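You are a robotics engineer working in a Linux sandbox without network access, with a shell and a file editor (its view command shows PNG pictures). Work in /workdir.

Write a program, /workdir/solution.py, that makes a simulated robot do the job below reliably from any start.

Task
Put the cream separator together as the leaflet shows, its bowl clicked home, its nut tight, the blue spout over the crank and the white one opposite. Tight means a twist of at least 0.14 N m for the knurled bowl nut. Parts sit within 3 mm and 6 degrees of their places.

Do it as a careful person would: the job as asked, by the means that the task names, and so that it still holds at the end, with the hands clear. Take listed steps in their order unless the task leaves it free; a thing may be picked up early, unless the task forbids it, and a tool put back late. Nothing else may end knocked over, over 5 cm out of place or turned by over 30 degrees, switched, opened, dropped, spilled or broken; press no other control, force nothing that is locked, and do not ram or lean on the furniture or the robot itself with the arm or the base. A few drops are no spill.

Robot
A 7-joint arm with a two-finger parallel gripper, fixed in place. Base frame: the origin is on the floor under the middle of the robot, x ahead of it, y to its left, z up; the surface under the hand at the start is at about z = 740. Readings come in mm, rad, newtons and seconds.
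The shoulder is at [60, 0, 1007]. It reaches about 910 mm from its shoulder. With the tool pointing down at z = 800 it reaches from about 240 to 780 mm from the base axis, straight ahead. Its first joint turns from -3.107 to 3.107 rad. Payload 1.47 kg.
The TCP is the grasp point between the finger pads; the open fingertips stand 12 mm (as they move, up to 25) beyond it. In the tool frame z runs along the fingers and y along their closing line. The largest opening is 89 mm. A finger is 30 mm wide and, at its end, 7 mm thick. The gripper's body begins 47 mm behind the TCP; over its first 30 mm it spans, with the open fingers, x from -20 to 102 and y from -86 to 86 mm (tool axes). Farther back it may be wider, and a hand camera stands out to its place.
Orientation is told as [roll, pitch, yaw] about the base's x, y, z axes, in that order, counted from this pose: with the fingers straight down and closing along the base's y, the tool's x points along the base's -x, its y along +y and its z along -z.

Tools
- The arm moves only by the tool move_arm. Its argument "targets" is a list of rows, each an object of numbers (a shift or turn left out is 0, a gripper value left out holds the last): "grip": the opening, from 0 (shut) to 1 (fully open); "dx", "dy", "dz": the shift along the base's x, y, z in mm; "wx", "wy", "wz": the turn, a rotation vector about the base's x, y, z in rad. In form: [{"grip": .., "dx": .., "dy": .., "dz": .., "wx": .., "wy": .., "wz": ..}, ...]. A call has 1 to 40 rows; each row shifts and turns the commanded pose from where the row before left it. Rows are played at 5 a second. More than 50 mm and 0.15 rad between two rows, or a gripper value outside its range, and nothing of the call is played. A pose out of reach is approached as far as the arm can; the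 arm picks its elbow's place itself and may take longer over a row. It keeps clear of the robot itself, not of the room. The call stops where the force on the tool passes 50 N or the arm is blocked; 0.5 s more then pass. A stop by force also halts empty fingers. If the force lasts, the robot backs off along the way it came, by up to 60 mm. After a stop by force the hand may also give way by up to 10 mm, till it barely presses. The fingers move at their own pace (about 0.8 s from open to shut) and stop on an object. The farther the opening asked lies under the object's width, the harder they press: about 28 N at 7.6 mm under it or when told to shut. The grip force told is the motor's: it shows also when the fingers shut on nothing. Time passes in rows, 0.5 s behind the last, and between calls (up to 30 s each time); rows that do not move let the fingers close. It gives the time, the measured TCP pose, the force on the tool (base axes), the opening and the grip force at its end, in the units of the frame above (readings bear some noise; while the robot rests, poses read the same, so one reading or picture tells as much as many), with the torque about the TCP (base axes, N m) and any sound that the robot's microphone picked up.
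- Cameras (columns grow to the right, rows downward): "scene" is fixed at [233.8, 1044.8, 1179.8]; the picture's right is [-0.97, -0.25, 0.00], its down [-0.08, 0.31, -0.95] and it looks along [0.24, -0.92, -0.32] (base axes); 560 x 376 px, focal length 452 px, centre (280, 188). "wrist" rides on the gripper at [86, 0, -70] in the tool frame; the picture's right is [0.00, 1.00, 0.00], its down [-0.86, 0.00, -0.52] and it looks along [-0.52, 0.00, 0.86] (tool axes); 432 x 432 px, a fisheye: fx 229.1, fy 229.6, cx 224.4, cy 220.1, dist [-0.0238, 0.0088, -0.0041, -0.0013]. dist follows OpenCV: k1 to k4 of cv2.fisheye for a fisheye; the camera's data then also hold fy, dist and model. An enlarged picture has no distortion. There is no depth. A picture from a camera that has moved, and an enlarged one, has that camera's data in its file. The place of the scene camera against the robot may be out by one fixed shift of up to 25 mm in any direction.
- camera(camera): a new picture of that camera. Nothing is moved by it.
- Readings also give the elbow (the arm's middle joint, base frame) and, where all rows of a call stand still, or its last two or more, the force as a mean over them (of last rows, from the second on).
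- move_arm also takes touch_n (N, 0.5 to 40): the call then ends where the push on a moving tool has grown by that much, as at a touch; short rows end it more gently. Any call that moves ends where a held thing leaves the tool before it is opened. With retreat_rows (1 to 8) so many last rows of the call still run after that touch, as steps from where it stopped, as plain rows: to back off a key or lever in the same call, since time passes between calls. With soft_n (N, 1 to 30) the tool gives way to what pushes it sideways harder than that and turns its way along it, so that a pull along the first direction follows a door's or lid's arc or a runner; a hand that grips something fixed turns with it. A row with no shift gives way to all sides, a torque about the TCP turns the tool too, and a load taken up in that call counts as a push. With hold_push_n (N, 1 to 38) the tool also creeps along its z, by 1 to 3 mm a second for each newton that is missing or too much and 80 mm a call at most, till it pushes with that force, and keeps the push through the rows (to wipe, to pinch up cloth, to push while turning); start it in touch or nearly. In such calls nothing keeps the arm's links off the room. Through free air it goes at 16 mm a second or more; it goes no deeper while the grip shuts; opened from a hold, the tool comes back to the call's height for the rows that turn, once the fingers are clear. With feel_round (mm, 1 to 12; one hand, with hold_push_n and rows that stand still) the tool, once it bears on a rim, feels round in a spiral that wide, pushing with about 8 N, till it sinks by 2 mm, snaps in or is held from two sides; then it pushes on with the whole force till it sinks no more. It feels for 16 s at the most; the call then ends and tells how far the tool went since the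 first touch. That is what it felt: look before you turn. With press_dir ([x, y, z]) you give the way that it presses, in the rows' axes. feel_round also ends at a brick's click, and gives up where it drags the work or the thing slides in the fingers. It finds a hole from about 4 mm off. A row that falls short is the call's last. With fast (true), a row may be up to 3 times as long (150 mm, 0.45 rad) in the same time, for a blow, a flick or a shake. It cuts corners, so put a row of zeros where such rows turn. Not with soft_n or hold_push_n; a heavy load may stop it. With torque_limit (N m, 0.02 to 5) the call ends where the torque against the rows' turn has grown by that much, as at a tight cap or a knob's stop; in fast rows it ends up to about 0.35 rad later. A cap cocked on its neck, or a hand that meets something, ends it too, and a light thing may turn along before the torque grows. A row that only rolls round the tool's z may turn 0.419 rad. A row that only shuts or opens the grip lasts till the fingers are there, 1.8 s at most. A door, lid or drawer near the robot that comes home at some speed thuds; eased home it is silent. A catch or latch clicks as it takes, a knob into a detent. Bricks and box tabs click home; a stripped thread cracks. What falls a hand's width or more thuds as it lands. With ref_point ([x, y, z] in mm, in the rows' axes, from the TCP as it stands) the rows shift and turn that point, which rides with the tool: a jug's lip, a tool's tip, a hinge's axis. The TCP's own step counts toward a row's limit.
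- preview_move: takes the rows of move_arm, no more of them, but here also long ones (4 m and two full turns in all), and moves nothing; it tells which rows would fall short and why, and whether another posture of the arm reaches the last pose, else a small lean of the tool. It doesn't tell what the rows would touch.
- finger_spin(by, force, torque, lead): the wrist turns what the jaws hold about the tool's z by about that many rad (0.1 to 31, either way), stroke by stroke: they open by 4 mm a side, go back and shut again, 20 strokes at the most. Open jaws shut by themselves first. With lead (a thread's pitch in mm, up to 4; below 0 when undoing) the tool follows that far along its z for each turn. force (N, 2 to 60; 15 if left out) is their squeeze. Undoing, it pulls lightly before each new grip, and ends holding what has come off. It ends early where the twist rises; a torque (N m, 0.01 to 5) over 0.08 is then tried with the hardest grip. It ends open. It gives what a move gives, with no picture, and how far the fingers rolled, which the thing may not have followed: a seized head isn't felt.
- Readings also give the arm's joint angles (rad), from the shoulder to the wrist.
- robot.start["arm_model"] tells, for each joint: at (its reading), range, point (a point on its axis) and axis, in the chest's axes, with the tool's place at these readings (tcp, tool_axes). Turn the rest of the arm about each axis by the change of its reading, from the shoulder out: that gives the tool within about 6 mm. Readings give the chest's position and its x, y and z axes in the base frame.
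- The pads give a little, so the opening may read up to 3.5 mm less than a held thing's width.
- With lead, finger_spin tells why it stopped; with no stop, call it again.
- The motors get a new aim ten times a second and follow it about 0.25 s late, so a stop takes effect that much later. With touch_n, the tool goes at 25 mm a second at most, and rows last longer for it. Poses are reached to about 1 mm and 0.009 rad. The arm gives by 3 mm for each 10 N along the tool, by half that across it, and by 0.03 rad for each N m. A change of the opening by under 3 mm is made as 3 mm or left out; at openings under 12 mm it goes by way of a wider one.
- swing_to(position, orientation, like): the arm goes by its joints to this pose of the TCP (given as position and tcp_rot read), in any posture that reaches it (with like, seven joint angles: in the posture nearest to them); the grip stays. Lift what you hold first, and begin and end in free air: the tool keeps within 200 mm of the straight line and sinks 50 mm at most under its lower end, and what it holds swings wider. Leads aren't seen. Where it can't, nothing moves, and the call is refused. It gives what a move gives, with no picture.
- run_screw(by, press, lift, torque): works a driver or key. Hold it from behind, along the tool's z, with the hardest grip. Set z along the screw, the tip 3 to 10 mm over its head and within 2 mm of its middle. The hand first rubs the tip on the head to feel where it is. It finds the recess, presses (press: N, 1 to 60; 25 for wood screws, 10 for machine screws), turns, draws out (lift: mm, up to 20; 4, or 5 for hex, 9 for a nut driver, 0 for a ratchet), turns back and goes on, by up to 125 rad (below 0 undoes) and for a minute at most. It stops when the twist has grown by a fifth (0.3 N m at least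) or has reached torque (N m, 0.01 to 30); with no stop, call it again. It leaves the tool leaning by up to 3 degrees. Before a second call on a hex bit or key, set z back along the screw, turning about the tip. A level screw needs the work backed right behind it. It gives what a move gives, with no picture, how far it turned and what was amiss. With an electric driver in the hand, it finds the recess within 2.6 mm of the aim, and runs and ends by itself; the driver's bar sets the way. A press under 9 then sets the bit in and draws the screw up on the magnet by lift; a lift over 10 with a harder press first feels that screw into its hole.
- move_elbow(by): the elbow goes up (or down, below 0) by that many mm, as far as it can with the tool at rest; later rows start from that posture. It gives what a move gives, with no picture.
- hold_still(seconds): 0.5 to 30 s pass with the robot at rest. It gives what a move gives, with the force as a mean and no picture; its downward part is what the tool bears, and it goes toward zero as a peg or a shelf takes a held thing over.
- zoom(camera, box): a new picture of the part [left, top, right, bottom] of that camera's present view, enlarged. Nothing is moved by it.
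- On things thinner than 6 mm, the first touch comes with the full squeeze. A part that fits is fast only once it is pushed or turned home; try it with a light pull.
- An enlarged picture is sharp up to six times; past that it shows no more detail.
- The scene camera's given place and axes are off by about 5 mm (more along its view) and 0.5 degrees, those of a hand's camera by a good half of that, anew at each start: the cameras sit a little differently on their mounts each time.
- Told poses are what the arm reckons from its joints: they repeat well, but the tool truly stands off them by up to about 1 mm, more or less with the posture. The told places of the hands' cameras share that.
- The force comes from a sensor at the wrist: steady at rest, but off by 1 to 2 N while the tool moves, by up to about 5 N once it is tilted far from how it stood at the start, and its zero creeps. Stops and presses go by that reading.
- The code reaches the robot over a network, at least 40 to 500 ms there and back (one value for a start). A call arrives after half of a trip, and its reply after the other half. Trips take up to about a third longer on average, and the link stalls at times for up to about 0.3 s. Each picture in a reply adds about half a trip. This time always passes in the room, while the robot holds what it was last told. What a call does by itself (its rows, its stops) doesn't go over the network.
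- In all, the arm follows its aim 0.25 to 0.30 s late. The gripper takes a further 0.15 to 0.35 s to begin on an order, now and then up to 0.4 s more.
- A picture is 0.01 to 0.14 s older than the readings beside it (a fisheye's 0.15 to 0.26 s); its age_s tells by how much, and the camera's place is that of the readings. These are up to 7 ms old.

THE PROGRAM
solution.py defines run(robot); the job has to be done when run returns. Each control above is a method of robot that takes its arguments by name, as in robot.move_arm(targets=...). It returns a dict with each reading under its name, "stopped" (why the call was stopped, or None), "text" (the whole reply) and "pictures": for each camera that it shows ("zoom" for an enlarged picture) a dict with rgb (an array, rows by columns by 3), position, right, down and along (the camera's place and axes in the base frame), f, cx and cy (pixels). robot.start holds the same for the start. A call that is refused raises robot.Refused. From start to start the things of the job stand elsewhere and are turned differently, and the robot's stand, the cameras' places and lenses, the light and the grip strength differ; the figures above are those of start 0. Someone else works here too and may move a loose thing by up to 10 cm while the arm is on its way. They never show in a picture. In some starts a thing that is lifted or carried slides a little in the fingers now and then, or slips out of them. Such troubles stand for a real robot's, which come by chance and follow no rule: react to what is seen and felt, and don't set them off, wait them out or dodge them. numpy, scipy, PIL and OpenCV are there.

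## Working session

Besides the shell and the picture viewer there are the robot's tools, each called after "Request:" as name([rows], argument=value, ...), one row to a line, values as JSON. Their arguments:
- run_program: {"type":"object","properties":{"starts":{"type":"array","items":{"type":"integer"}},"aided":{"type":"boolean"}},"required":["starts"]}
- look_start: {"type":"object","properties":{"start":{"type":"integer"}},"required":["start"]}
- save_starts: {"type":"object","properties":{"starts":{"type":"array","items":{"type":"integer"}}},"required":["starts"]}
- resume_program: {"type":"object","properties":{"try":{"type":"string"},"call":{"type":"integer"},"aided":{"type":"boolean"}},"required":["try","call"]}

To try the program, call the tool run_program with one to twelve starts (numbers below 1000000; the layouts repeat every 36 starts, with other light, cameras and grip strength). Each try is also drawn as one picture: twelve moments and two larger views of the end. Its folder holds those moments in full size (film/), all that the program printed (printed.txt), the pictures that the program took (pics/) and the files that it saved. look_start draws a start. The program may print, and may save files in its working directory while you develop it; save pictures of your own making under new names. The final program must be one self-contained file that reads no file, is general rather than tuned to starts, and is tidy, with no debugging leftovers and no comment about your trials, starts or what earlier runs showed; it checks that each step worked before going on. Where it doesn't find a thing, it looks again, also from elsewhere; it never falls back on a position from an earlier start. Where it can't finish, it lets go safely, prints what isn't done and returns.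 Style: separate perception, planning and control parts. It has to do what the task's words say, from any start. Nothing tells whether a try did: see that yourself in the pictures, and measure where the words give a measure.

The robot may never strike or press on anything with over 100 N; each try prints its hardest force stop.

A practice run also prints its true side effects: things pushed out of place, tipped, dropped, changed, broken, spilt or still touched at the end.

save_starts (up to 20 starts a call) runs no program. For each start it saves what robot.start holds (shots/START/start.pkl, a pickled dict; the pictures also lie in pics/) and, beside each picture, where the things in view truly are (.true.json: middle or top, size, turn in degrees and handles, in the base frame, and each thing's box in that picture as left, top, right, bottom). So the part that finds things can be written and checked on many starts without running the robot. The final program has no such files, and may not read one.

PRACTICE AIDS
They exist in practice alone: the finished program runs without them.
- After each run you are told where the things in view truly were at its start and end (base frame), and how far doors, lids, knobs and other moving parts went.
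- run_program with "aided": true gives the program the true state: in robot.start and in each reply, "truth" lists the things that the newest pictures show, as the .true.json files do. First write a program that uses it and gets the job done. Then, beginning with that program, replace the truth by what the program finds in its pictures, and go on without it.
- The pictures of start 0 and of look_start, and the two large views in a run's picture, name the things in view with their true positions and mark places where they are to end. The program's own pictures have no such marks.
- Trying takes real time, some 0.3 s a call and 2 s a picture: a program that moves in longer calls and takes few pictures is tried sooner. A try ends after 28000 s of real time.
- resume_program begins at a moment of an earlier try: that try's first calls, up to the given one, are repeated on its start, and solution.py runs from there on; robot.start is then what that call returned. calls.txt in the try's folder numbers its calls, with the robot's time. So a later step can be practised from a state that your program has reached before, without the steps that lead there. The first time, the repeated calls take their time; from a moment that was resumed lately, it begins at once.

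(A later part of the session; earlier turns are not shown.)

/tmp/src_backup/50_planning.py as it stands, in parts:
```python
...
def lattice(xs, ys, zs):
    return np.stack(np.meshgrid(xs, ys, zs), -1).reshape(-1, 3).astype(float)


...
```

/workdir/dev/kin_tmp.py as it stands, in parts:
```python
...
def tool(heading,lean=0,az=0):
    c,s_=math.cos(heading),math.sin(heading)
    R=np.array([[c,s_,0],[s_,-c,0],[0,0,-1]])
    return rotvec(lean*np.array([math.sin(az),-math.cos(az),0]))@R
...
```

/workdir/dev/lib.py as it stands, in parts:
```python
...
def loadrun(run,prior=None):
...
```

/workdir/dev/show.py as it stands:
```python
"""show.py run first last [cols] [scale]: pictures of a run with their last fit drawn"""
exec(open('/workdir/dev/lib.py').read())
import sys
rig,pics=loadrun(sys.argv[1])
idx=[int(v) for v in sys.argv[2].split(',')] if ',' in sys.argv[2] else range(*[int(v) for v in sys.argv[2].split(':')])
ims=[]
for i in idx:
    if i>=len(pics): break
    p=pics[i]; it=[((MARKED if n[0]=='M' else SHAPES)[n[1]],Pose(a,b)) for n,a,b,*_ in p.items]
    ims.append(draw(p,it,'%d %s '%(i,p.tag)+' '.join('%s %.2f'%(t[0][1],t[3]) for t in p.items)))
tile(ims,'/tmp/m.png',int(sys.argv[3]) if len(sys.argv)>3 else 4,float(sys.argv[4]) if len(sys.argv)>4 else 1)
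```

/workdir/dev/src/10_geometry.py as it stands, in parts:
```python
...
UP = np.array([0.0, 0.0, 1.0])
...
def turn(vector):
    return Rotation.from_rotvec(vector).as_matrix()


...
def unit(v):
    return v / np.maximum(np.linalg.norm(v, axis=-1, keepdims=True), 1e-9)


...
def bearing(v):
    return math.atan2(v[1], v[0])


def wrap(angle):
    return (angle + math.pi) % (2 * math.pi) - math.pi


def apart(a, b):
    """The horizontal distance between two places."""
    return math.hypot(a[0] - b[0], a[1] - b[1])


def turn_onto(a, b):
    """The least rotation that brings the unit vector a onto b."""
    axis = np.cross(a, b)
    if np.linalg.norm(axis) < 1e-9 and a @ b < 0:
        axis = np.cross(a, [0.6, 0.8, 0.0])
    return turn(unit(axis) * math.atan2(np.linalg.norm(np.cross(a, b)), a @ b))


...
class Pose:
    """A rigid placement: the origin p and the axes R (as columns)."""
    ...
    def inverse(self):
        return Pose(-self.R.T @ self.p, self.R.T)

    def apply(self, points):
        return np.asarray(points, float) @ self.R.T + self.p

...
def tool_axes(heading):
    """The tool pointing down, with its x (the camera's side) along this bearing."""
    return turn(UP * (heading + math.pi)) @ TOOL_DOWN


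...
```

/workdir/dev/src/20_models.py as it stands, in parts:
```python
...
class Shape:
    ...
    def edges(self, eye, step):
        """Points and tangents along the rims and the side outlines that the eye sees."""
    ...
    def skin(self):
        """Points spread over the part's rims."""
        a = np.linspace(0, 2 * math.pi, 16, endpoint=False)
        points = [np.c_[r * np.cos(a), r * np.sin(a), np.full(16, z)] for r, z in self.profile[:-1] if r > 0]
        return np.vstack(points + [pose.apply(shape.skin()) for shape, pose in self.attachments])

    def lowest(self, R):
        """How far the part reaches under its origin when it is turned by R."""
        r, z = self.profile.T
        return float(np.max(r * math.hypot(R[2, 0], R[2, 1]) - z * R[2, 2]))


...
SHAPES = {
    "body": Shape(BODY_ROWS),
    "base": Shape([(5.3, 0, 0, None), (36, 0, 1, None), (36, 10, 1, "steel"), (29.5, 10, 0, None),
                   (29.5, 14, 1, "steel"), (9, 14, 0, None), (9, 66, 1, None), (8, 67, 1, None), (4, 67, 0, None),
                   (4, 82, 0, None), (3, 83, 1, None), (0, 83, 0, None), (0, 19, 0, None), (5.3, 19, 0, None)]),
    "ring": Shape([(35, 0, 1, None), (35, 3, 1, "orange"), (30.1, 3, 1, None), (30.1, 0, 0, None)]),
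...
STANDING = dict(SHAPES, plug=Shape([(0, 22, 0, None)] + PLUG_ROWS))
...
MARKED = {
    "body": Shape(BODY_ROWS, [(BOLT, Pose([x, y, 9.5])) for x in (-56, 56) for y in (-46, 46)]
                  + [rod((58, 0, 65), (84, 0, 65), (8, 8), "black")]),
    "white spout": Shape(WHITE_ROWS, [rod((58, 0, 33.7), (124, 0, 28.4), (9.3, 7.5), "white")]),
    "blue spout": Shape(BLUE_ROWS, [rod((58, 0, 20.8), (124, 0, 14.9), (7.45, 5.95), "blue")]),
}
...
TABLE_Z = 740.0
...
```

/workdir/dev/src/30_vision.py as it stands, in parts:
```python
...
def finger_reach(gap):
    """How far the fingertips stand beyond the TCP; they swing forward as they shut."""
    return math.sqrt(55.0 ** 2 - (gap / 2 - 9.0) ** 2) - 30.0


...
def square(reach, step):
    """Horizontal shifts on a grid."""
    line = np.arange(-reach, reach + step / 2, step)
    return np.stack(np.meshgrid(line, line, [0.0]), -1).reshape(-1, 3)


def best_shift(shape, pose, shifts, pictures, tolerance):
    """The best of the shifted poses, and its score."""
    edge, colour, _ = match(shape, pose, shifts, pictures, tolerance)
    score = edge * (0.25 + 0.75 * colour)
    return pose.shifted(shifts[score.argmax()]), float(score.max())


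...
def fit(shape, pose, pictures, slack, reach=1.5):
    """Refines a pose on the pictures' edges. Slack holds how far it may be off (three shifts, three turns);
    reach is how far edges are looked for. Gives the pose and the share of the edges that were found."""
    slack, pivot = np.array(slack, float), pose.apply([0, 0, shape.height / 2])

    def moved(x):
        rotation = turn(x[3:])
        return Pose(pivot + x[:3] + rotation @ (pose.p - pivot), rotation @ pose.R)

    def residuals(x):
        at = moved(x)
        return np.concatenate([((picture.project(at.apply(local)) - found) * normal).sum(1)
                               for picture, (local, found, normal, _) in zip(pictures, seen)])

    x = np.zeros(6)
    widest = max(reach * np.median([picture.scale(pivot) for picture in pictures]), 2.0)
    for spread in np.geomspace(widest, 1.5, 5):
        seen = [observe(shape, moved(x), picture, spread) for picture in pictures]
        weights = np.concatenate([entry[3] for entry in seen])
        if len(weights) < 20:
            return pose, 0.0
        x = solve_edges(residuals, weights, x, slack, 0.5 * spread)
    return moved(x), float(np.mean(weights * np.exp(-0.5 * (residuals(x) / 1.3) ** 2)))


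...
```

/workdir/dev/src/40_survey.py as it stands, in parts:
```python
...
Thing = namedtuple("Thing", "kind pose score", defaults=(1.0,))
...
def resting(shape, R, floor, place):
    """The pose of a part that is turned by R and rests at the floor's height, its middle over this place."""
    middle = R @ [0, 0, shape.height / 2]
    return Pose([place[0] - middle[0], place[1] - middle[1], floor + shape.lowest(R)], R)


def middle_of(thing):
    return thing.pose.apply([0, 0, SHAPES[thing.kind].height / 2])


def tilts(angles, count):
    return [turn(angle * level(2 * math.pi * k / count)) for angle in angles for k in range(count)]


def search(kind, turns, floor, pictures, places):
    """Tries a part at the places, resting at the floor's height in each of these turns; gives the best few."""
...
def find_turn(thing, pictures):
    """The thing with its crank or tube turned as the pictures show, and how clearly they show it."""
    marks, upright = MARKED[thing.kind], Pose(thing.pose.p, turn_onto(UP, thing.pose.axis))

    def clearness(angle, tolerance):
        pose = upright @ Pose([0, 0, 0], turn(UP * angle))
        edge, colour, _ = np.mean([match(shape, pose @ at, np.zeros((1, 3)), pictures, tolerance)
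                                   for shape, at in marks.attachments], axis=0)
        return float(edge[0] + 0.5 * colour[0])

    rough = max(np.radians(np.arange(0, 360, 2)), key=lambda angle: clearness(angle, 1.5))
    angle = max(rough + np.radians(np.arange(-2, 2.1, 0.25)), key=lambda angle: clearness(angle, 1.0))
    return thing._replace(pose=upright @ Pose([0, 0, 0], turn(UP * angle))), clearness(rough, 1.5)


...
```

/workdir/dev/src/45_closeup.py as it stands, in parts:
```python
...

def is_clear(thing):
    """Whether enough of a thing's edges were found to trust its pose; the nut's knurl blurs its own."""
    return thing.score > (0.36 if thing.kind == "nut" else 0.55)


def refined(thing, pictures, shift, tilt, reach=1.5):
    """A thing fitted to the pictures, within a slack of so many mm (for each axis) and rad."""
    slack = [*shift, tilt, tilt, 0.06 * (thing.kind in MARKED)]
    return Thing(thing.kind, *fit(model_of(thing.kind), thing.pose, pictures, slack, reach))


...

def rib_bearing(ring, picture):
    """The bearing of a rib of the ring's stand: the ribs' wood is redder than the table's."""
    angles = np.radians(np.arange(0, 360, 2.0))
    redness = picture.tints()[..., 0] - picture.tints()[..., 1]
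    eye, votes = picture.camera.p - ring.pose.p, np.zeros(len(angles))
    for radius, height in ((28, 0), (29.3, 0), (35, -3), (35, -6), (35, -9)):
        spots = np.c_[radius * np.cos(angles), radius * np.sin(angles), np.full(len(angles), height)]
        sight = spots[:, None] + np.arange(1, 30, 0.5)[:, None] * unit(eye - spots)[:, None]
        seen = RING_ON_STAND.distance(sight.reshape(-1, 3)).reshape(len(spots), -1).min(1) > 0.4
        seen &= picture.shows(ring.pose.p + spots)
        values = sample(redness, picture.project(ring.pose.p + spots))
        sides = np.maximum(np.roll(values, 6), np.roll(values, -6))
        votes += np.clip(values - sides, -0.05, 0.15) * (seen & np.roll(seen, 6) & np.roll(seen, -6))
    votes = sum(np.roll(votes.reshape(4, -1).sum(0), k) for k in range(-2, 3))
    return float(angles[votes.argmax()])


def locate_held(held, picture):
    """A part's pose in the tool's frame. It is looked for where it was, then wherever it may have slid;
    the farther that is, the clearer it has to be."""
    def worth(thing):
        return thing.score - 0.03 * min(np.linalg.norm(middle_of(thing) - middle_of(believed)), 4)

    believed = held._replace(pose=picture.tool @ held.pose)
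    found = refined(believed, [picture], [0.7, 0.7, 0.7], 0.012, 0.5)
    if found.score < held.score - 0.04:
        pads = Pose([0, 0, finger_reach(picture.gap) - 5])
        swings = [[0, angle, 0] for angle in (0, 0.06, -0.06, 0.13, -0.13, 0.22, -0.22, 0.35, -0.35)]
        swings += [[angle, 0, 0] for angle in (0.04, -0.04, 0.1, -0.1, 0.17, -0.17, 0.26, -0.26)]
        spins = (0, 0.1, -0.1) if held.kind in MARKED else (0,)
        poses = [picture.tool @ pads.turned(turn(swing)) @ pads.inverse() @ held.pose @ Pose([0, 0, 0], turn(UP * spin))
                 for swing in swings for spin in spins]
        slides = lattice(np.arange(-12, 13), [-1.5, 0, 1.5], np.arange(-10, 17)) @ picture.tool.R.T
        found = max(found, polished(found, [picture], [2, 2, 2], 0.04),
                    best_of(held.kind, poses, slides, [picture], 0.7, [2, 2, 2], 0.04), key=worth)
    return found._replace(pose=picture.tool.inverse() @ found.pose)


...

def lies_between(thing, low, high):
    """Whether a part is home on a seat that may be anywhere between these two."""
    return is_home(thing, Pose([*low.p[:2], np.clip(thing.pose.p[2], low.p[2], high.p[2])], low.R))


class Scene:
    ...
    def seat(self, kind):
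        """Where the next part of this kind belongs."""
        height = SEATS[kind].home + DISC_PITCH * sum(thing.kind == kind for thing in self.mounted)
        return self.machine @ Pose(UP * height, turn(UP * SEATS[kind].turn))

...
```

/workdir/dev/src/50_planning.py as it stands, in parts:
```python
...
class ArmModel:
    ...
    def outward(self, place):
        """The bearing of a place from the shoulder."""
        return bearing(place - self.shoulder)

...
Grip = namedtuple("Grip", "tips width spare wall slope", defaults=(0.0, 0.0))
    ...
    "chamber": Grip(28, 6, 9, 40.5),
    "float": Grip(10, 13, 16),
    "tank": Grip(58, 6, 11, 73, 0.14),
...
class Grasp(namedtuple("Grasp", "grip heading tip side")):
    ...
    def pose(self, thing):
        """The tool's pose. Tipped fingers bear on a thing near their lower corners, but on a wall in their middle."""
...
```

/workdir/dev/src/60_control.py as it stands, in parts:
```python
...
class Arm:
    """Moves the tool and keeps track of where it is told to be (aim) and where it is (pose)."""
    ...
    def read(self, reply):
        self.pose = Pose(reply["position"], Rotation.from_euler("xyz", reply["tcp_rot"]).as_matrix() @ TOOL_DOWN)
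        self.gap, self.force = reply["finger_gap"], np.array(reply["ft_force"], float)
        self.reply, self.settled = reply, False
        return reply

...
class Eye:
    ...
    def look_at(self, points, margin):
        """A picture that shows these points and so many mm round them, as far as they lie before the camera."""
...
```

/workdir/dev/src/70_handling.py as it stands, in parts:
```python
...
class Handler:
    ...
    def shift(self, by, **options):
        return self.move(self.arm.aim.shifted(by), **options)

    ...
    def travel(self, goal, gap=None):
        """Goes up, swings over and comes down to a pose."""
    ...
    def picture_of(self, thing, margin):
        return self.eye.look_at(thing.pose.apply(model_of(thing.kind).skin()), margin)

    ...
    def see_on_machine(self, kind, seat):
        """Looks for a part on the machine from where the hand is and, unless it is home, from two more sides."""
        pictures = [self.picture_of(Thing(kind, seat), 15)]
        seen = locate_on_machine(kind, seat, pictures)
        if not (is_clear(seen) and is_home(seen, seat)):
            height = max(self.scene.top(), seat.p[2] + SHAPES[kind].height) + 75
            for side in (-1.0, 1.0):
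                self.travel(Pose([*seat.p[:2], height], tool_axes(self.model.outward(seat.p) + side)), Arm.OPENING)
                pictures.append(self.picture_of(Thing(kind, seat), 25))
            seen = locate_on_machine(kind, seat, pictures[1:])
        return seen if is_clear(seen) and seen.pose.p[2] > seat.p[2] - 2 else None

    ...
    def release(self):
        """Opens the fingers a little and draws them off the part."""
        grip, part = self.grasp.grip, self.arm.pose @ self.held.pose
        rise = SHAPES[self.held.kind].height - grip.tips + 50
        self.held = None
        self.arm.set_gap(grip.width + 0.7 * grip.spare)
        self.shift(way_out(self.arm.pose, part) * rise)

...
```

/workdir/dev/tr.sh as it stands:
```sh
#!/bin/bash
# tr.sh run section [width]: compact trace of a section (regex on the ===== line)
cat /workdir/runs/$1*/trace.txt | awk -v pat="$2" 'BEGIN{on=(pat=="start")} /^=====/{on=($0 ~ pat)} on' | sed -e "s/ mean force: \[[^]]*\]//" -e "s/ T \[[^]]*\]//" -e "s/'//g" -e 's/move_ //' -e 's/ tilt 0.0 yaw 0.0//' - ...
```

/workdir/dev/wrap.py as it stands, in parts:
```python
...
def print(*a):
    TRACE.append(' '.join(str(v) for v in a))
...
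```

```bash
cd /workdir && python3 - <<'EOF'
def sub(path, a, b):
    s=open(path).read(); assert s.count(a)==1,(path,a,s.count(a))
    open(path,'w').write(s.replace(a,b))
V='dev/src/30_vision.py'
sub(V,'''    """Refines a pose on the pictures' edges. Slack holds how far it may be off (three shifts, three turns);
    reach is how far edges are looked for. Gives the pose and the share of the edges that were found."""''',
'''    """Refines a pose on the pictures' edges. Slack holds how far it may be off (three shifts, three turns about
    its own axes); reach is how far edges are looked for. Gives the pose and the share of the edges that were found."""''')
sub(V,'rotation = turn(x[3:])\n        return Pose(pivot','rotation = turn(pose.R @ x[3:])\n        return Pose(pivot')
S='dev/src/40_survey.py'
sub(S,'''    rough = max(np.radians(np.arange(0, 360, 2)), key=lambda angle: clearness(angle, 1.5))
    angle = max(rough + np.radians(np.arange(-2, 2.1, 0.25)), key=lambda angle: clearness(angle, 1.0))
    return thing._replace(pose=upright @ Pose([0, 0, 0], turn(UP * angle))), clearness(rough, 1.5)
''','''    angle = max(np.radians(np.arange(0, 360, 0.5)), key=clearness)
    return thing._replace(pose=upright @ Pose([0, 0, 0], turn(UP * angle))), clearness(angle)
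''')
sub(S,'def clearness(angle, tolerance):','def clearness(angle):')
sub(S,'np.zeros((1, 3)), pictures, tolerance)\n','np.zeros((1, 3)), pictures, 1.0)\n')
C='dev/src/45_closeup.py'
s=open(C).read()
a=s.index('def refined('); b=s.index('def rib_bearing')
s=s[:a]+'''class Fitter:
    """Fits one part's shape to some pictures, within a slack of so many mm (for each axis) and rad."""

    def __init__(self, kind, pictures, shapes=STANDING):
        self.kind, self.shape, self.pictures = kind, shapes[kind], pictures

    def refined(self, pose, shift, tilt, reach=1.5):
        return Thing(self.kind, *fit(self.shape, pose, self.pictures, [*shift, tilt, tilt, 0], reach))

    def polished(self, thing, shift, tilt):
        """Rims that lie side by side can trap a fit, so it is begun anew from all round while that makes it clearer."""
        for _ in range(4):
            middle = Pose(middle_of(thing), thing.pose.R)
            sight = unit(middle.p - self.pictures[0].camera.p)
            steps = [1.5 * axis for axis in np.eye(3)] + [1.5 * sight, 3.5 * sight]
            moves = [Pose(sign * step * np.sign(shift)) for step in steps for sign in (-1, 1)]
            moves += [middle @ Pose([0, 0, 0], R) @ middle.inverse() for R in tilts([tilt], 4 if tilt else 0)]
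            other = max((self.refined(move @ thing.pose, shift, tilt) for move in moves), key=by_score)
            thing, gain = max(thing, other, key=by_score), other.score - thing.score
            if gain < 0.01:
                break
        return thing

    def best_of(self, poses, shifts, tolerance, shift, tilt):
        """Tries the poses under all the shifts and gives the clearest fit that the likeliest few lead to."""
        tries = sorted((best_shift(self.shape, pose, shifts, self.pictures, tolerance) for pose in poses),
                       key=lambda entry: -entry[1])
        fits = [self.refined(pose, shift, tilt) for pose, score in tries[:4] if score > 0.1]
        return self.polished(max(fits, key=by_score), shift, tilt) if fits else Thing(self.kind, poses[0], 0.0)


def locate(thing, pictures):
    """A thing at rest, as it is seen near the pose where it is believed to be."""
    fitter, propped = Fitter(thing.kind, pictures), thing.pose.tilt > 0.03
    play = 0.05 if propped else 0.015 * (thing.kind == "plug")
    found = fitter.best_of([thing.pose], square(10, 1.0), 0.7, [2, 2, 2 * propped], play)
    if found.score < 0.7 and thing.kind not in ("nut", "plug"):
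        floor = thing.pose.p[2] - fitter.shape.lowest(thing.pose.R)
        upright = turn_onto(thing.pose.axis, UP) @ thing.pose.R
        poses = [resting(fitter.shape, R @ upright, floor, middle_of(thing)) for R in tilts((0.1, 0.22, 0.36), 10)]
        other = fitter.best_of(poses, square(12, 1.5), 1.0, [2, 2, 2], 0.06)
        found = other if other.score > found.score + 0.1 else found
    if thing.kind in MARKED and is_clear(found):
        turned, clearness = find_turn(found, pictures)
        found = turned if clearness > CLEAR_TUBE else found
    return found


def locate_tipped_ring(ring, pictures):
    """The ring once it has been pushed off its stand at one side."""
    poses = [resting(SHAPES["ring"], R, TABLE_Z, ring.pose.p) for R in tilts((0.2, 0.3, 0.4), 12)]
    poses += [Pose(ring.pose.p + UP * 1.5, R) for R in tilts((0.07,), 8)] + [ring.pose]
    poses += [resting(SHAPES["ring"], np.eye(3), TABLE_Z, ring.pose.p)]
    return Fitter("ring", pictures).best_of(poses, square(24, 1.5), 1.0, [2, 2, 2], 0.06)


'''+s[b:]
a=s.index('    believed = held._replace('); b=s.index('def lies_between')
s=s[:a]+'''    fitter, believed = Fitter(held.kind, [picture], SHAPES), held._replace(pose=picture.tool @ held.pose)
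    found = fitter.refined(believed.pose, [0.7, 0.7, 0.7], 0.012, 0.5)
    if found.score < held.score - 0.04:
        pads = Pose([0, 0, finger_reach(picture.gap) - 5])
        swings = [[0, angle, 0] for angle in (0, 0.06, -0.06, 0.13, -0.13, 0.22, -0.22, 0.35, -0.35)]
        swings += [[angle, 0, 0] for angle in (0.04, -0.04, 0.1, -0.1, 0.17, -0.17, 0.26, -0.26)]
        poses = [picture.tool @ pads.turned(turn(swing)) @ pads.inverse() @ held.pose for swing in swings]
        slides = lattice(np.arange(-12, 13), [-1.5, 0, 1.5], np.arange(-10, 17)) @ picture.tool.R.T
        found = max(found, fitter.polished(found, [2, 2, 2], 0.04),
                    fitter.best_of(poses, slides, 0.7, [2, 2, 2], 0.04), key=worth)
    return found._replace(pose=picture.tool.inverse() @ found.pose)


def locate_on_machine(kind, seat, pictures):
    """A part on the machine's axis: on its seat, or else caught higher up or askew. A spout has to show its tube."""
    fitter = Fitter(kind, pictures)
    found = fitter.best_of([seat], lattice([-1, 0, 1], [-1, 0, 1], np.arange(-1, 2.1, 0.5)), 0.5, [1, 1, 1.5], 0.03)
    if found.score < 0.65 or not is_home(found, seat):
        poses = [seat.turned(R) for R in [np.eye(3)] + tilts((0.1, 0.22), 8)]
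        shifts = lattice(np.arange(-6, 7, 1.5), np.arange(-6, 7, 1.5), np.arange(-1, 16, 1.5))
        higher = fitter.best_of([seat], lattice([-1, 0, 1], [-1, 0, 1], np.arange(2, 70)), 0.7, [2, 2, 2], 0.05)
        for other in (higher, fitter.best_of(poses, shifts, 1.0, [2, 2, 2], 0.06)):
            found = other if other.score > found.score + 0.08 else found
    if kind in MARKED and is_clear(found):
        found, clearness = find_turn(found, pictures)
        found = found._replace(score=found.score * (clearness > CLEAR_TUBE))
    return found


def is_home(thing, seat):
    """Whether a part sits well within the 3 mm and 6 degrees that the job allows."""
    offset = seat.inverse() @ thing.pose
    turned = abs(bearing(offset.R[:, 0])) if thing.kind in MARKED else 0.0
    play = 1.4 if thing.kind == "disc" else 2.0
    return abs(offset.p[2]) < play and math.hypot(*offset.p[:2]) < 2.4 and offset.tilt < 0.06 and turned < 0.045


'''+s[b:]
s=s.replace('''def is_clear(thing):''','''CLEAR_TUBE = 0.85


def by_score(thing):
    return thing.score


def is_clear(thing):''')
open(C,'w').write(s)
H='dev/src/70_handling.py'
sub(H,'''            for side in (-1.0, 1.0):
                self.travel(Pose([*seat.p[:2], height], tool_axes(self.model.outward(seat.p) + side)), Arm.OPENING)
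                pictures.append(self.picture_of(Thing(kind, seat), 25))
''','''            outward = self.model.outward(seat.p)
            facing = wrap(bearing(seat.R[:, 0]) - outward) * (kind in MARKED)
            for heading in outward + np.clip([facing - 1, facing + 1], -2.7, 2.7):
                self.travel(Pose([*seat.p[:2], height], tool_axes(heading)), Arm.OPENING)
                pictures.append(self.eye.look_at(seat.apply(SHAPES[kind].skin()), 25 + 45 * (kind in MARKED)))
''')
sub(H,'''        """Opens the fingers a little and draws them off the part."""
        grip, part = self.grasp.grip, self.arm.pose @ self.held.pose
''','''        """Eases off any push on the part, opens the fingers a little and draws them off it."""
        if self.arm.force[2] > 1.2:
            self.shift(UP * min(0.5 * self.arm.force[2] + 0.5, 3), step=2)
        grip, part = self.grasp.grip, self.arm.pose @ self.held.pose
''')
sub('dev/src/50_planning.py','"float": Grip(10, 13, 16)','"float": Grip(11, 13, 16)')
EOF
dev/tr.sh 041_start9 'float' 170 | head -60; dev/tr.sh 041_start9 'tank' 170 | tail -14
```

```text
===== 16 float
GRASP float heading 0.51 (out 0.51) tip 0.30 side 0
 #560 swing {} t1129 [602.0, 300.8, 1041.5] F [-0.6, 0.4, -0.4] gap 11.8 0.1 
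 #561 {d: [0.0, 0.0, 0.0], g: 29.0} t1131 [602.3, 300.6, 1041.8] F [-0.3, 0.2, -0.7] gap 28.9 0.1
 #562 {d: [120.3, 66.7, -49.4]} t1132 [722.8, 367.7, 992.7] F [-0.6, 0.4, -0.4] gap 28.9 0.0 
 #563 {d: [0.0, 0.0, -148.2]} t1134 [722.7, 367.6, 843.7] F [-0.4, 0.3, -0.6] gap 28.9 0.1 
p154 SEE float [723.78 367.68 740.  ] moved [-0.22 -0.32  0.  ] share 0.90
 #565 {d: [-0.2, -0.3, -43.0]} t1137 [722.4, 367.5, 801.1] F [-0.3, 0.2, 0.0] gap 28.9 0.1 
 #566 {touch_n: 4, d: [0.0, 0.0, -23.2]} t1139 [722.9, 367.3, 778.0] F [-0.6, 0.1, -0.3] gap 28.9 0.1 
p155 SEE float [723.7  367.85 740.  ] moved [-0.08  0.17  0.  ] share 0.89
 #568 {d: [0.0, 0.0, 0.0], g: 0.0} t1142 [722.9, 367.3, 778.3] F [-0.7, 0.3, 0.0] gap 12.9 28.0
 #569 {touch_n: 15, d: [0.0, 0.0, 25.0]} t1144 [722.2, 366.8, 803.1] F [-0.5, 0.1, -1.0] gap 12.9 27.4 
 #570 {d: [0.0, 0.0, 35.0]} t1146 [721.9, 366.3, 837.0] F [-0.5, 0.2, -0.4] gap 12.9 28.2 
p156 HELD float d [-0.12 -0.09 -0.47] w [ 0.48 -0.   -0.56] share 0.84 world [723.11 367.25 798.97] tilt 0.4 yaw 0.8
 #572 {d: [0.0, 0.0, 160.5]} t1149 [721.4, 367.0, 996.2] F [-0.7, 0.4, -0.7] gap 12.9 28.0 
 #573 {d: [-120.0, -66.5, 53.5]} t1152 [603.0, 301.0, 1051.8] F [-0.6, 0.1, -0.6] gap 12.9 27.9 
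 #574 swing {} t1154 [529.7, 99.4, 1051.2] F [-0.3, 0.3, -0.6] gap 12.9 28.1 
 #575 {d: [0.0, 0.0, -20.0]} t1155 [529.8, 100.7, 1031.3] F [-0.4, 0.2, -0.7] gap 12.9 27.8 
 #576 {touch_n: 3, d: [0.0, 0.0, -8.0]} t1157 [529.7, 100.6, 1024.0] F [-0.5, 0.2, -0.6] gap 12.9 27.9 
p157 HELD float d [-0.05 -0.04  0.04] w [-0.01  0.08 -0.  ] share 0.86 world [530.71 100.8  986.1 ] tilt 0.1 yaw -16.0
 #578 {d: [-0.4, -0.3, -0.1]} t1159 [528.8, 100.2, 1023.9] F [-0.6, 0.3, -0.5] gap 12.9 28.3 
p158 HELD float d [ 0.01  0.03 -0.02] w [-0.08  0.01 -0.03] share 0.85 world [529.95 100.38 985.71] tilt 0.2 yaw -16.0
 #580 {touch_n: 3, d: [0.0, 0.0, -21.7]} t1162 [529.1, 100.1, 1001.9] F [-0.8, 0.1, -0.2] gap 12.9 27.5 
 #581 {touch_n: 3, d: [0.0, 0.0, -12.0]} t1164 [529.3, 100.4, 992.9] F [-0.5, 0.1, 2.5] gap 12.9 28.4 
 #582 {d: [0.0, 0.0, 0.0], g: 24.2} t1166 [530.0, 100.3, 992.6] F [0.3, 0.9, 3.7] gap 24.8 0.0
 #583 {d: [-0.3, 0.4, 61.2]} t1168 [528.5, 100.9, 1051.3] F [-0.6, -0.2, -0.4] gap 24.4 0.0 
p159 ! OFF float [-5.17 -1.06  0.28] tilt 0.1 yaw -0.0 share 0.94
 #585 swing {} t1172 [530.3, 100.3, 1054.0] F [-0.4, 0.4, -0.2] gap 24.4 0.0 
 #586 {d: [0.0, 0.0, 0.0], g: 88.8} t1174 [530.1, 100.2, 1053.8] F [-0.5, 0.4, -0.1] gap 88.8 0.1
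p160  #588 swing {} t1178 [530.3, 100.1, 1053.8] F [-0.3, 0.3, -0.4] gap 88.8 0.1 
p161 ! OFF float [-4.98 -1.06 -0.13] tilt 0.1 yaw 0.0 share 0.87
GRASP float heading -1.28 (out 0.22) tip 0.00 side 0
 #590 swing {} t1186 [528.8, 105.6, 1055.6] F [-0.4, 0.0, -0.3] gap 88.8 0.1 
 #591 {d: [0.0, 0.0, 0.0], g: 29.0} t1188 [528.9, 105.6, 1055.6] F [-0.4, 0.0, -0.4] gap 29.2 0.0
p162 SEE float [529.35 105.56 954.57] tilt 0.1 yaw -90.1 moved [0.19 0.13 0.  ] share 0.91
 #593 {d: [0.2, 0.1, -43.0]} t1191 [529.1, 105.7, 1013.2] F [0.0, 0.1, 0.0] gap 29.2 0.0 
 #594 {touch_n: 4, d: [0.0, -0.0, -23.2]} t1193 [529.3, 105.6, 989.8] F [-0.3, 0.1, -0.3] gap 29.2 0.1 
p163 SEE float [529.31 105.55 954.57] tilt 0.1 yaw -90.1 moved [-0.04 -0.01  0.  ] share 0.86
 #596 {d: [0.0, 0.0, 0.0], g: 0.0} t1196 [529.4, 105.6, 990.2] F [-0.1, 0.2, 0.0] gap 12.9 28.3
 #597 {touch_n: 15, d: [0.0, 0.0, 25.0]} t1198 [529.4, 105.4, 1015.3] F [-0.4, 0.4, -1.0] gap 12.9 27.7 
 #598 {d: [0.0, 0.0, 35.0]} t1199 [529.3, 105.6, 1049.3] F [-0.2, 0.2, -0.6] gap 12.9 28.2 
p164 HELD float d [-0.1  -0.26 -0.76] w [ 0.12 -0.01 -0.  ] share 0.92 world [ 529.27  105.48 1015.17] tilt 0.2 yaw -90.0
 #600 swing {} t1203 [530.5, 100.3, 1049.3] F [-0.2, 0.7, -0.7] gap 12.9 27.9 
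 #601 {d: [0.0, 0.0, -20.0]} t1204 [530.5, 100.4, 1029.3] F [-0.3, 0.3, -1.1] gap 12.9 27.8 
 #602 {touch_n: 3, d: [0.0, 0.0, -8.0]} t1206 [530.4, 100.3, 1021.1] F [-0.5, 0.7, -0.6] gap 12.9 28.1 
p165 HELD float d [-0.08 -0.03  0.04] w [ 0.01 -0.09 -0.  ] share 0.94 world [530.51 100.42 986.  ] tilt 0.1 yaw -4.8
 #604 {touch_n: 3, d: [0.0, 0.0, -21.8]} t1209 [530.8, 100.3, 999.3] F [-0.5, 0.6, -0.5] gap 12.9 27.6 
 #605 {touch_n: 3, d: [0.0, 0.0, -12.0]} t1211 [531.0, 100.4, 990.1] F [-0.5, 0.4, 0.1] gap 12.9 28.1 TOUCH
 #606 {d: [0.0, 0.0, 0.0], g: 24.2} t1213 [531.0, 100.4, 990.1] F [-0.5, 0.4, -0.4] gap 24.4 0.0
 #607 {d: [-0.0, 0.2, 61.2]} t1215 [529.9, 100.6, 1051.5] F [-0.8, 0.6, -0.8] gap 24.8 0.0 
p166 ON float [-0.03  0.72 -0.02] tilt 0.1 yaw -0.0 share 0.91
 #609 hold_ {seconds: 0.5} t1217 [530.3, 100.3, 1050.9] F [-0.6, 0.6, -0.6] gap 24.8 0.0
== checkpoint 16 call 609
 #620 {d: [0.0, 0.0, 35.0]} t1239 [623.1, -409.9, 878.9] F [-0.7, 0.5, -4.6] gap 3.7 25.8 
p169 HELD tank d [ 0.39 -0.14 -0.64] w [ 0.2   0.01 -0.  ] share 0.83 world [ 689.83 -371.21  800.54] tilt 0.5 yaw 0.2
 #622 {d: [0.0, 0.0, 80.2]} t1243 [623.8, -410.6, 962.7] F [-0.7, 0.9, -2.6] gap 3.7 25.4 
 #623 {d: [-62.7, 45.6, 133.7]} t1245 [561.5, -364.9, 1096.9] F [-0.6, 0.7, -2.3] gap 3.7 26.1 
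 #624 swing {} t1247 [546.3, 25.1, 1096.2] F [-0.4, 0.7, -3.0] gap 3.7 25.6 
 #625 {d: [0.0, 0.0, -20.0]} t1249 [546.0, 26.5, 1076.6] F [-0.6, 0.6, -3.1] gap 3.7 25.8 
 #626 {touch_n: 3, d: [0.0, 0.0, -8.0]} t1251 [546.3, 26.4, 1069.1] F [-0.5, 0.7, -2.8] gap 3.7 25.8 
p170 HELD tank d [ 0.11  0.03 -0.05] w [-0.01  0.06 -0.01] share 0.88 world [530.63 100.34 986.31] tilt 0.3 yaw 71.5
 #628 {touch_n: 3, d: [0.0, 0.0, -17.5]} t1255 [546.3, 26.5, 1054.1] F [-0.9, 0.8, -2.5] gap 3.7 26.2 TOUCH
 #629 {d: [0.0, 0.0, 0.0], g: 13.7} t1256 [546.5, 26.2, 1054.2] F [-0.6, 0.5, -0.6] gap 14.1 0.0
 #630 {d: [1.9, -10.1, 79.3]} t1258 [548.3, 16.5, 1133.7] F [-0.7, 1.0, -0.3] gap 14.1 0.0 
p171 ON tank [0.55 1.31 0.09] tilt 0.1 yaw -0.0 share 0.91
 #632 hold_ {seconds: 0.5} t1261 [548.2, 16.5, 1133.2] F [-0.7, 0.9, -0.5] gap 14.1 0.0
== checkpoint 17 call 632
```

```bash
cd /workdir && cat > dev/refit.py <<'EOF'
"""refit.py kindregex runs...: redo SEE / ON fits of runs with the present code"""
exec(open('/workdir/dev/lib.py').read())
import sys,re
for run in sys.argv[2:]:
    rig,pics=loadrun(run); tr=open(glob.glob(f'/workdir/runs/{run}*/trace.txt')[0]).read().split('\n'); print('==',run); last=None
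    for a,b in zip(tr,tr[1:]):
        m=re.search(r'picture (\d+)$',a)
        if not m or not pics[int(m[1])].items: continue
        i=int(m[1]); p=pics[i]; it=p.items[0]; kind=it[0][1]
        if not re.search(sys.argv[1],kind): continue
        was=Pose(it[4],it[5]); t=time.time()
        if b.startswith('SEE'):
            if last is not None and last.kind==kind and apart(last.pose.p,was.p)<15: was=last.pose
            r=last=locate(Thing(kind,was),[p]); print(i,'SEE',kind,r.pose.p,'tilt %.1f yaw %.1f sc %.2f'%(r.pose.tilt*57.3,bearing(r.pose.R[:,0])*57.3,r.score),'| old',it[1],'yaw %.1f %.2f'%(bearing(it[2][:,0])*57.3,it[3]),'%.1fs'%(time.time()-t))
        elif b.startswith('ON') or b.startswith('! OFF'):
            r=locate_on_machine(kind,was,[p]); o=was.inverse()@r.pose; print(i,'ON ',kind,o.p,'tilt %.1f yaw %.1f sc %.2f'%(o.tilt*57.3,bearing(o.R[:,0])*57.3,r.score),is_home(r,was),'| old',b[:70],'%.1fs'%(time.time()-t))
EOF
python3 dev/refit.py 'plug' 040_start4 040_start6 041_start1 041_start5 041_start8 041_start9 | cut -c1-190
```

```text
== 040_start4
154 SEE plug [632.85  93.88 752.  ] tilt 0.0 yaw 0.0 sc 0.80 | old [632.79  93.9  752.  ] yaw 0.0 0.74 0.1s
155 SEE plug [635.57  94.59 752.03] tilt 1.8 yaw -0.0 sc 0.80 | old [632.56  94.08 752.  ] yaw 0.0 0.66 0.2s
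160 ON  plug [ 0.07  0.11 -0.31] tilt 0.4 yaw 0.0 sc 0.83 True | old ON plug [-0.   -0.06 -0.3 ] tilt 0.5 yaw 0.0 share 0.78 0.1s
== 040_start6
162 SEE plug [615.67  99.14 752.  ] tilt 0.5 yaw -0.0 sc 0.79 | old [615.08  98.65 752.  ] yaw 0.0 0.69 0.1s
163 SEE plug [618.44 101.34 752.05] tilt 2.6 yaw -0.0 sc 0.78 | old [615.06  98.69 752.  ] yaw 0.0 0.65 0.2s
168 ON  plug [0.42 1.41 4.14] tilt 1.0 yaw -0.0 sc 0.86 False | old ! OFF plug [0.4  0.72 4.26] tilt 1.4 yaw 0.0 share 0.81 0.4s
170 ON  plug [ 0.6  -0.14 -0.85] tilt 0.3 yaw 0.0 sc 0.81 True | old ON plug [ 0.1  -0.18 -0.86] tilt 0.2 yaw -0.0 share 0.72 0.1s
== 041_start1
155 SEE plug [588.68 105.48 752.  ] tilt 0.2 yaw -0.0 sc 0.81 | old [588.39 105.3  752.  ] yaw 0.0 0.73 0.1s
156 SEE plug [589.52 105.81 752.01] tilt 0.9 yaw -0.0 sc 0.75 | old [584.66 104.55 753.41] yaw -0.0 0.70 0.1s
162 ON  plug [0.1  0.96 3.96] tilt 0.6 yaw 0.0 sc 0.90 False | old ! OFF plug [0.12 0.86 3.83] tilt 0.7 yaw 0.0 share 0.86 0.3s
164 ON  plug [ 0.09 -0.53 -0.32] tilt 0.5 yaw 0.0 sc 0.88 True | old ON plug [ 0.13 -0.46 -1.07] tilt 0.3 yaw 0.0 share 0.80 0.1s
== 041_start5
157 SEE plug [651.21 255.65 752.  ] tilt 0.2 yaw 0.0 sc 0.84 | old [651.37 255.9  752.  ] yaw 0.0 0.74 0.1s
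158 SEE plug [651.82 256.01 752.  ] tilt 0.3 yaw 0.0 sc 0.79 | old [651.34 255.95 752.  ] yaw 0.0 0.68 0.1s
163 ON  plug [0.11 0.47 4.49] tilt 1.0 yaw 0.0 sc 0.87 False | old ! OFF plug [0.12 0.15 4.51] tilt 1.2 yaw 0.0 share 0.82 0.4s
165 ON  plug [ 0.41 -0.95 -0.53] tilt 0.4 yaw 0.0 sc 0.85 True | old ON plug [ 0.15 -1.04 -0.89] tilt 0.2 yaw 0.0 share 0.77 0.1s
== 041_start8
161 SEE plug [578.22 181.74 752.  ] tilt 0.2 yaw -0.0 sc 0.84 | old [577.97 181.57 752.  ] yaw 0.0 0.77 0.1s
162 SEE plug [579.23 182.79 752.01] tilt 1.3 yaw -0.0 sc 0.76 | old [581.57 184.48 752.9 ] yaw -0.1 0.71 0.2s
165 SEE plug [580.6  183.71 752.03] tilt 2.0 yaw -0.0 sc 0.82 | old [577.3  181.2  753.87] yaw -0.0 0.81 0.2s
166 SEE plug [580.17 183.64 752.62] tilt 1.3 yaw -0.0 sc 0.82 | old [573.5  178.48 761.63] yaw -0.1 0.60 0.1s
172 ON  plug [ 0.22 -0.41  3.93] tilt 1.6 yaw -0.0 sc 0.88 False | old ! OFF plug [ 0.13 -0.34  3.83] tilt 1.5 yaw 0.0 share 0.79 0.4s
174 ON  plug [ 0.08 -0.62  1.38] tilt 0.5 yaw 0.0 sc 0.86 True | old ON plug [ 0.15 -0.86 -1.04] tilt 0.1 yaw -0.0 share 0.76 0.1s
== 041_start9
172 SEE plug [558.38 251.28 752.  ] tilt 0.3 yaw -0.0 sc 0.75 | old [558.   250.88 752.  ] yaw 0.0 0.68 0.1s
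173 SEE plug [560.55 253.15 752.03] tilt 2.0 yaw -0.0 sc 0.78 | old [552.64 245.24 753.65] yaw -0.1 0.67 0.2s
176 SEE plug [558.71 251.38 754.53] tilt 0.2 yaw -0.0 sc 0.88 | old [554.39 247.08 755.31] yaw -0.0 0.70 0.2s
177 SEE plug [559.57 252.41 754.53] tilt 0.1 yaw -0.0 sc 0.77 | old [556.41 249.43 765.7 ] yaw -0.1 0.64 0.1s
180 SEE plug [558.77 251.31 754.53] tilt 0.3 yaw -0.0 sc 0.88 | old [557.11 249.65 754.42] yaw -0.0 0.80 0.1s
181 SEE plug [559.27 251.95 754.53] tilt 0.1 yaw -0.0 sc 0.78 | old [556.8  249.6  753.86] yaw -0.0 0.73 0.1s
185 ON  plug [-0.53  1.18  3.67] tilt 0.7 yaw 0.0 sc 0.89 False | old ! OFF plug [-0.47  1.28  3.64] tilt 0.7 yaw 0.0 share 0.84 0.5s
187 ON  plug [0.02 0.03 0.12] tilt 0.5 yaw 0.0 sc 0.86 True | old ON plug [-0.17  0.1  -0.77] tilt 0.1 yaw -0.0 share 0.77 0.1s
```

```bash
cd /workdir && python3 dev/refit.py 'spout' 040_start4 040_start6 041_start1 041_start5 041_start7 041_start8 041_start9 | cut -c1-190
```

```text
== 040_start4
119 SEE white spout [434.15 -40.5  740.  ] tilt 0.0 yaw -66.5 sc 0.93 | old [434.15 -40.5  740.  ] yaw -66.5 0.91 0.4s
120 SEE white spout [433.84 -40.55 740.  ] tilt 0.0 yaw -66.5 sc 0.80 | old [433.84 -40.56 740.  ] yaw -66.5 0.80 0.4s
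127 ON  white spout [-0.28 -0.39  0.79] tilt 0.5 yaw -0.2 sc 0.81 True | old ON white spout [-0.42 -0.32  0.59] tilt 0.4 yaw -0.2 share 0.80 0.5s
128 SEE blue spout [ 579.17 -304.43  740.  ] tilt 0.0 yaw -8.5 sc 0.74 | old [ 579.18 -304.42  740.  ] yaw -8.6 0.76 0.4s
129 SEE blue spout [ 578.78 -304.39  740.  ] tilt 0.0 yaw -8.5 sc 0.81 | old [ 578.77 -304.4   740.  ] yaw -8.6 0.81 0.4s
136 ON  blue spout [ 0.14  0.94 -0.5 ] tilt 0.2 yaw 0.3 sc 0.73 True | old ON blue spout [ 0.17  0.95 -0.48] tilt 0.2 yaw 0.1 share 0.74 0.5s
== 040_start6
125 SEE white spout [ 429.02 -219.07  740.  ] tilt 0.0 yaw -8.0 sc 0.88 | old [ 429.03 -219.08  740.  ] yaw -7.9 0.86 0.4s
126 SEE white spout [ 429.3  -219.26  740.  ] tilt 0.0 yaw -8.0 sc 0.78 | old [ 429.3  -219.27  740.  ] yaw -7.8 0.78 0.4s
132 ON  white spout [-0.22 -1.28  0.67] tilt 0.4 yaw -0.5 sc 0.85 True | old ON white spout [ 0.07 -1.18  0.97] tilt 0.6 yaw -0.3 share 0.84 0.4s
133 SEE blue spout [ 412.66 -444.15  740.  ] tilt 0.0 yaw 51.0 sc 0.86 | old [ 412.66 -444.15  740.  ] yaw 51.3 0.85 0.4s
134 SEE blue spout [ 412.69 -443.58  740.  ] tilt 0.0 yaw 51.0 sc 0.86 | old [ 412.69 -443.58  740.  ] yaw 51.3 0.86 0.4s
140 ON  blue spout [ 0.69  0.01 -0.07] tilt 0.2 yaw -0.0 sc 0.77 True | old ON blue spout [ 0.69  0.05 -0.11] tilt 0.2 yaw -0.1 share 0.77 0.5s
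== 041_start1
120 SEE white spout [ 355.06 -203.71  740.  ] tilt 0.0 yaw -116.5 sc 0.87 | old [ 355.05 -203.71  740.  ] yaw -114.8 0.88 0.4s
121 SEE white spout [ 355.05 -203.82  740.  ] tilt 0.0 yaw -116.5 sc 0.71 | old [ 355.06 -203.82  740.  ] yaw -113.6 0.71 0.4s
127 ON  white spout [ 0.15 -0.79 -0.41] tilt 0.2 yaw -4.2 sc 0.81 False | old ON white spout [ 0.17 -0.72 -0.32] tilt 0.3 yaw -2.1 share 0.82 0.5s
128 SEE blue spout [ 376.52 -497.8   740.  ] tilt 0.0 yaw -19.0 sc 0.90 | old [ 376.51 -497.8   740.  ] yaw -18.7 0.89 0.4s
129 SEE blue spout [ 376.81 -497.82  740.  ] tilt 0.0 yaw -19.0 sc 0.87 | old [ 376.81 -497.82  740.  ] yaw -18.5 0.88 0.4s
133 ON  blue spout [-0.06  0.48  0.19] tilt 0.1 yaw -0.2 sc 0.82 True | old ON blue spout [-0.03  0.5   0.17] tilt 0.0 yaw 0.1 share 0.83 0.5s
== 041_start5
121 SEE white spout [ 412.15 -171.    740.  ] tilt 0.0 yaw 43.5 sc 0.87 | old [ 412.14 -171.    740.  ] yaw 41.8 0.87 0.4s
122 SEE white spout [ 412.26 -171.45  740.  ] tilt 0.0 yaw 43.5 sc 0.71 | old [ 412.26 -171.45  740.  ] yaw 40.8 0.71 0.4s
128 ON  white spout [1.39 0.4  0.02] tilt 0.2 yaw 2.5 sc 0.84 True | old ON white spout [ 1.43  0.42 -0.01] tilt 0.2 yaw 0.7 share 0.84 0.5s
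129 SEE blue spout [ 346.8 -364.8  740. ] tilt 0.0 yaw -3.0 sc 0.87 | old [ 346.8 -364.8  740. ] yaw -3.0 0.87 0.4s
130 SEE blue spout [ 346.43 -364.64  740.  ] tilt 0.0 yaw -3.0 sc 0.87 | old [ 346.43 -364.65  740.  ] yaw -2.6 0.88 0.4s
136 ON  blue spout [-0.11 -0.09  0.08] tilt 0.2 yaw -0.5 sc 0.75 True | old ON blue spout [-0.1  -0.13  0.13] tilt 0.2 yaw -0.3 share 0.77 0.5s
== 041_start7
112 SEE white spout [399.24 103.81 740.  ] tilt 0.0 yaw -41.5 sc 0.92 | old [399.25 103.81 740.  ] yaw -42.0 0.91 0.4s
113 SEE white spout [399.49 103.47 740.  ] tilt 0.0 yaw -41.5 sc 0.77 | old [399.5  103.48 740.  ] yaw -42.2 0.79 0.4s
119 ON  white spout [ 0.38 -0.23 -0.01] tilt 0.4 yaw -0.5 sc 0.85 True | old ON white spout [ 0.6  -0.33  0.23] tilt 0.6 yaw -1.2 share 0.86 0.4s
120 SEE blue spout [ 525.39 -415.04  740.  ] tilt 0.0 yaw 174.0 sc 0.82 | old [ 525.39 -415.03  740.  ] yaw 174.0 0.83 0.4s
121 SEE blue spout [ 524.83 -415.14  740.  ] tilt 0.0 yaw 174.0 sc 0.89 | old [ 524.83 -415.13  740.  ] yaw 174.0 0.88 0.4s
125 ON  blue spout [-0.38 -0.07 -0.15] tilt 0.1 yaw 0.0 sc 0.80 True | old ON blue spout [-0.39 -0.07 -0.15] tilt 0.1 yaw 0.1 share 0.81 0.5s
== 041_start8
124 SEE white spout [ 452.32 -153.47  740.  ] tilt 0.0 yaw -169.5 sc 0.91 | old [ 452.33 -153.47  740.  ] yaw -167.7 0.92 0.4s
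125 SEE white spout [ 452.31 -153.46  741.49] tilt 0.6 yaw -169.6 sc 0.79 | old [ 452.29 -153.47  741.49] yaw -167.7 0.79 0.7s
130 ON  white spout [ 0.53 -0.74  0.04] tilt 0.2 yaw 1.9 sc 0.77 True | old ON white spout [ 0.53 -0.74  0.04] tilt 0.2 yaw 0.2 share 0.73 0.4s
131 SEE blue spout [ 371.98 -392.13  740.  ] tilt 0.0 yaw 82.5 sc 0.78 | old [ 371.97 -392.14  740.  ] yaw 82.6 0.79 0.4s
132 SEE blue spout [ 372.08 -392.12  740.  ] tilt 0.0 yaw 82.5 sc 0.80 | old [ 372.08 -392.13  740.  ] yaw 82.6 0.81 0.4s
136 SEE blue spout [ 372.54 -391.31  740.  ] tilt 0.0 yaw 82.0 sc 0.80 | old [ 372.54 -391.32  740.  ] yaw 81.7 0.80 0.4s
137 SEE blue spout [ 372.72 -391.47  740.  ] tilt 0.0 yaw 81.5 sc 0.81 | old [ 372.72 -391.47  740.  ] yaw 81.8 0.82 0.4s
142 ON  blue spout [ 0.15 -0.46 -0.15] tilt 0.1 yaw -0.1 sc 0.79 True | old ON blue spout [ 0.09 -0.47 -0.19] tilt 0.0 yaw -0.0 share 0.80 0.5s
== 041_start9
130 SEE white spout [ 427.31 -143.33  740.  ] tilt 0.0 yaw 103.0 sc 0.88 | old [ 427.31 -143.32  740.  ] yaw 101.4 0.88 0.4s
131 SEE white spout [ 427.35 -143.25  741.44] tilt 0.5 yaw 103.0 sc 0.80 | old [ 427.41 -143.24  741.49] yaw 101.3 0.79 0.7s
136 ON  white spout [ 0.81  0.63 -0.12] tilt 0.1 yaw 7.1 sc 0.83 False | old ON white spout [ 0.81  0.62 -0.11] tilt 0.1 yaw 0.1 share 0.79 0.4s
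137 SEE blue spout [ 414.74 -420.99  740.  ] tilt 0.0 yaw 55.5 sc 0.90 | old [ 414.74 -420.99  740.  ] yaw 55.9 0.89 0.4s
138 SEE blue spout [ 414.6  -420.88  740.  ] tilt 0.0 yaw 55.5 sc 0.89 | old [ 414.6  -420.88  740.  ] yaw 56.4 0.88 0.4s
145 ON  blue spout [ 0.39 -0.21 -0.09] tilt 0.0 yaw -12.9 sc 0.78 False | old ON blue spout [ 0.37 -0.34  0.04] tilt 0.0 yaw -1.4 share 0.76 0.5s
```

```bash
cd /workdir && python3 dev/show.py 041_start1 155,156,157,162,163,164 3 1.0; dev/tr.sh 041_start9 'blue' 170 | grep -E "HELD|SLID|SEE|ON|GRASP"
```

```text
GRASP blue spout heading 0.13 (out -0.87) tip 0.00 side -1
p137 SEE blue spout [ 414.74 -420.99  740.  ] tilt 0.0 yaw 55.9 moved [ 0.06 -0.29  0.  ] share 0.89
p138 SEE blue spout [ 414.6  -420.88  740.  ] tilt 0.0 yaw 56.4 moved [-0.14  0.11  0.  ] share 0.88
p139 ! SLID blue spout d [0.86 1.42 0.03] w [-0.19  0.02 -5.73] share 0.89 world [ 415.69 -421.87  799.54] tilt 0.2 yaw 62.2
p140 ! SLID blue spout d [-0.01  0.12  0.31] w [-0.36 -0.05 -5.73] share 0.84 world [529.79 100.59 962.85] tilt 0.5 yaw -84.2
p141 HELD blue spout d [ 0.01  0.05 -0.01] w [-0.05  0.03  0.  ] share 0.84 world [530.48 101.12 963.63] tilt 0.2 yaw -89.8
p142 HELD blue spout d [-0.02  0.01  0.06] w [-0.03 -0.02  0.  ] share 0.82 world [529.92 101.11 921.  ] tilt 0.2 yaw -89.8
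p143 HELD blue spout d [0.   0.01 0.02] w [-0.   -0.01 -0.  ] share 0.84 world [531.39 100.18 921.48] tilt 0.4 yaw -90.3
p144 HELD blue spout d [-0.04 -0.    0.03] w [-0.05 -0.04  0.  ] share 0.83 world [529.53 100.63 920.78] tilt 0.1 yaw -90.4
p145 ON blue spout [ 0.37 -0.34  0.04] tilt 0.0 yaw -1.4 share 0.76
```

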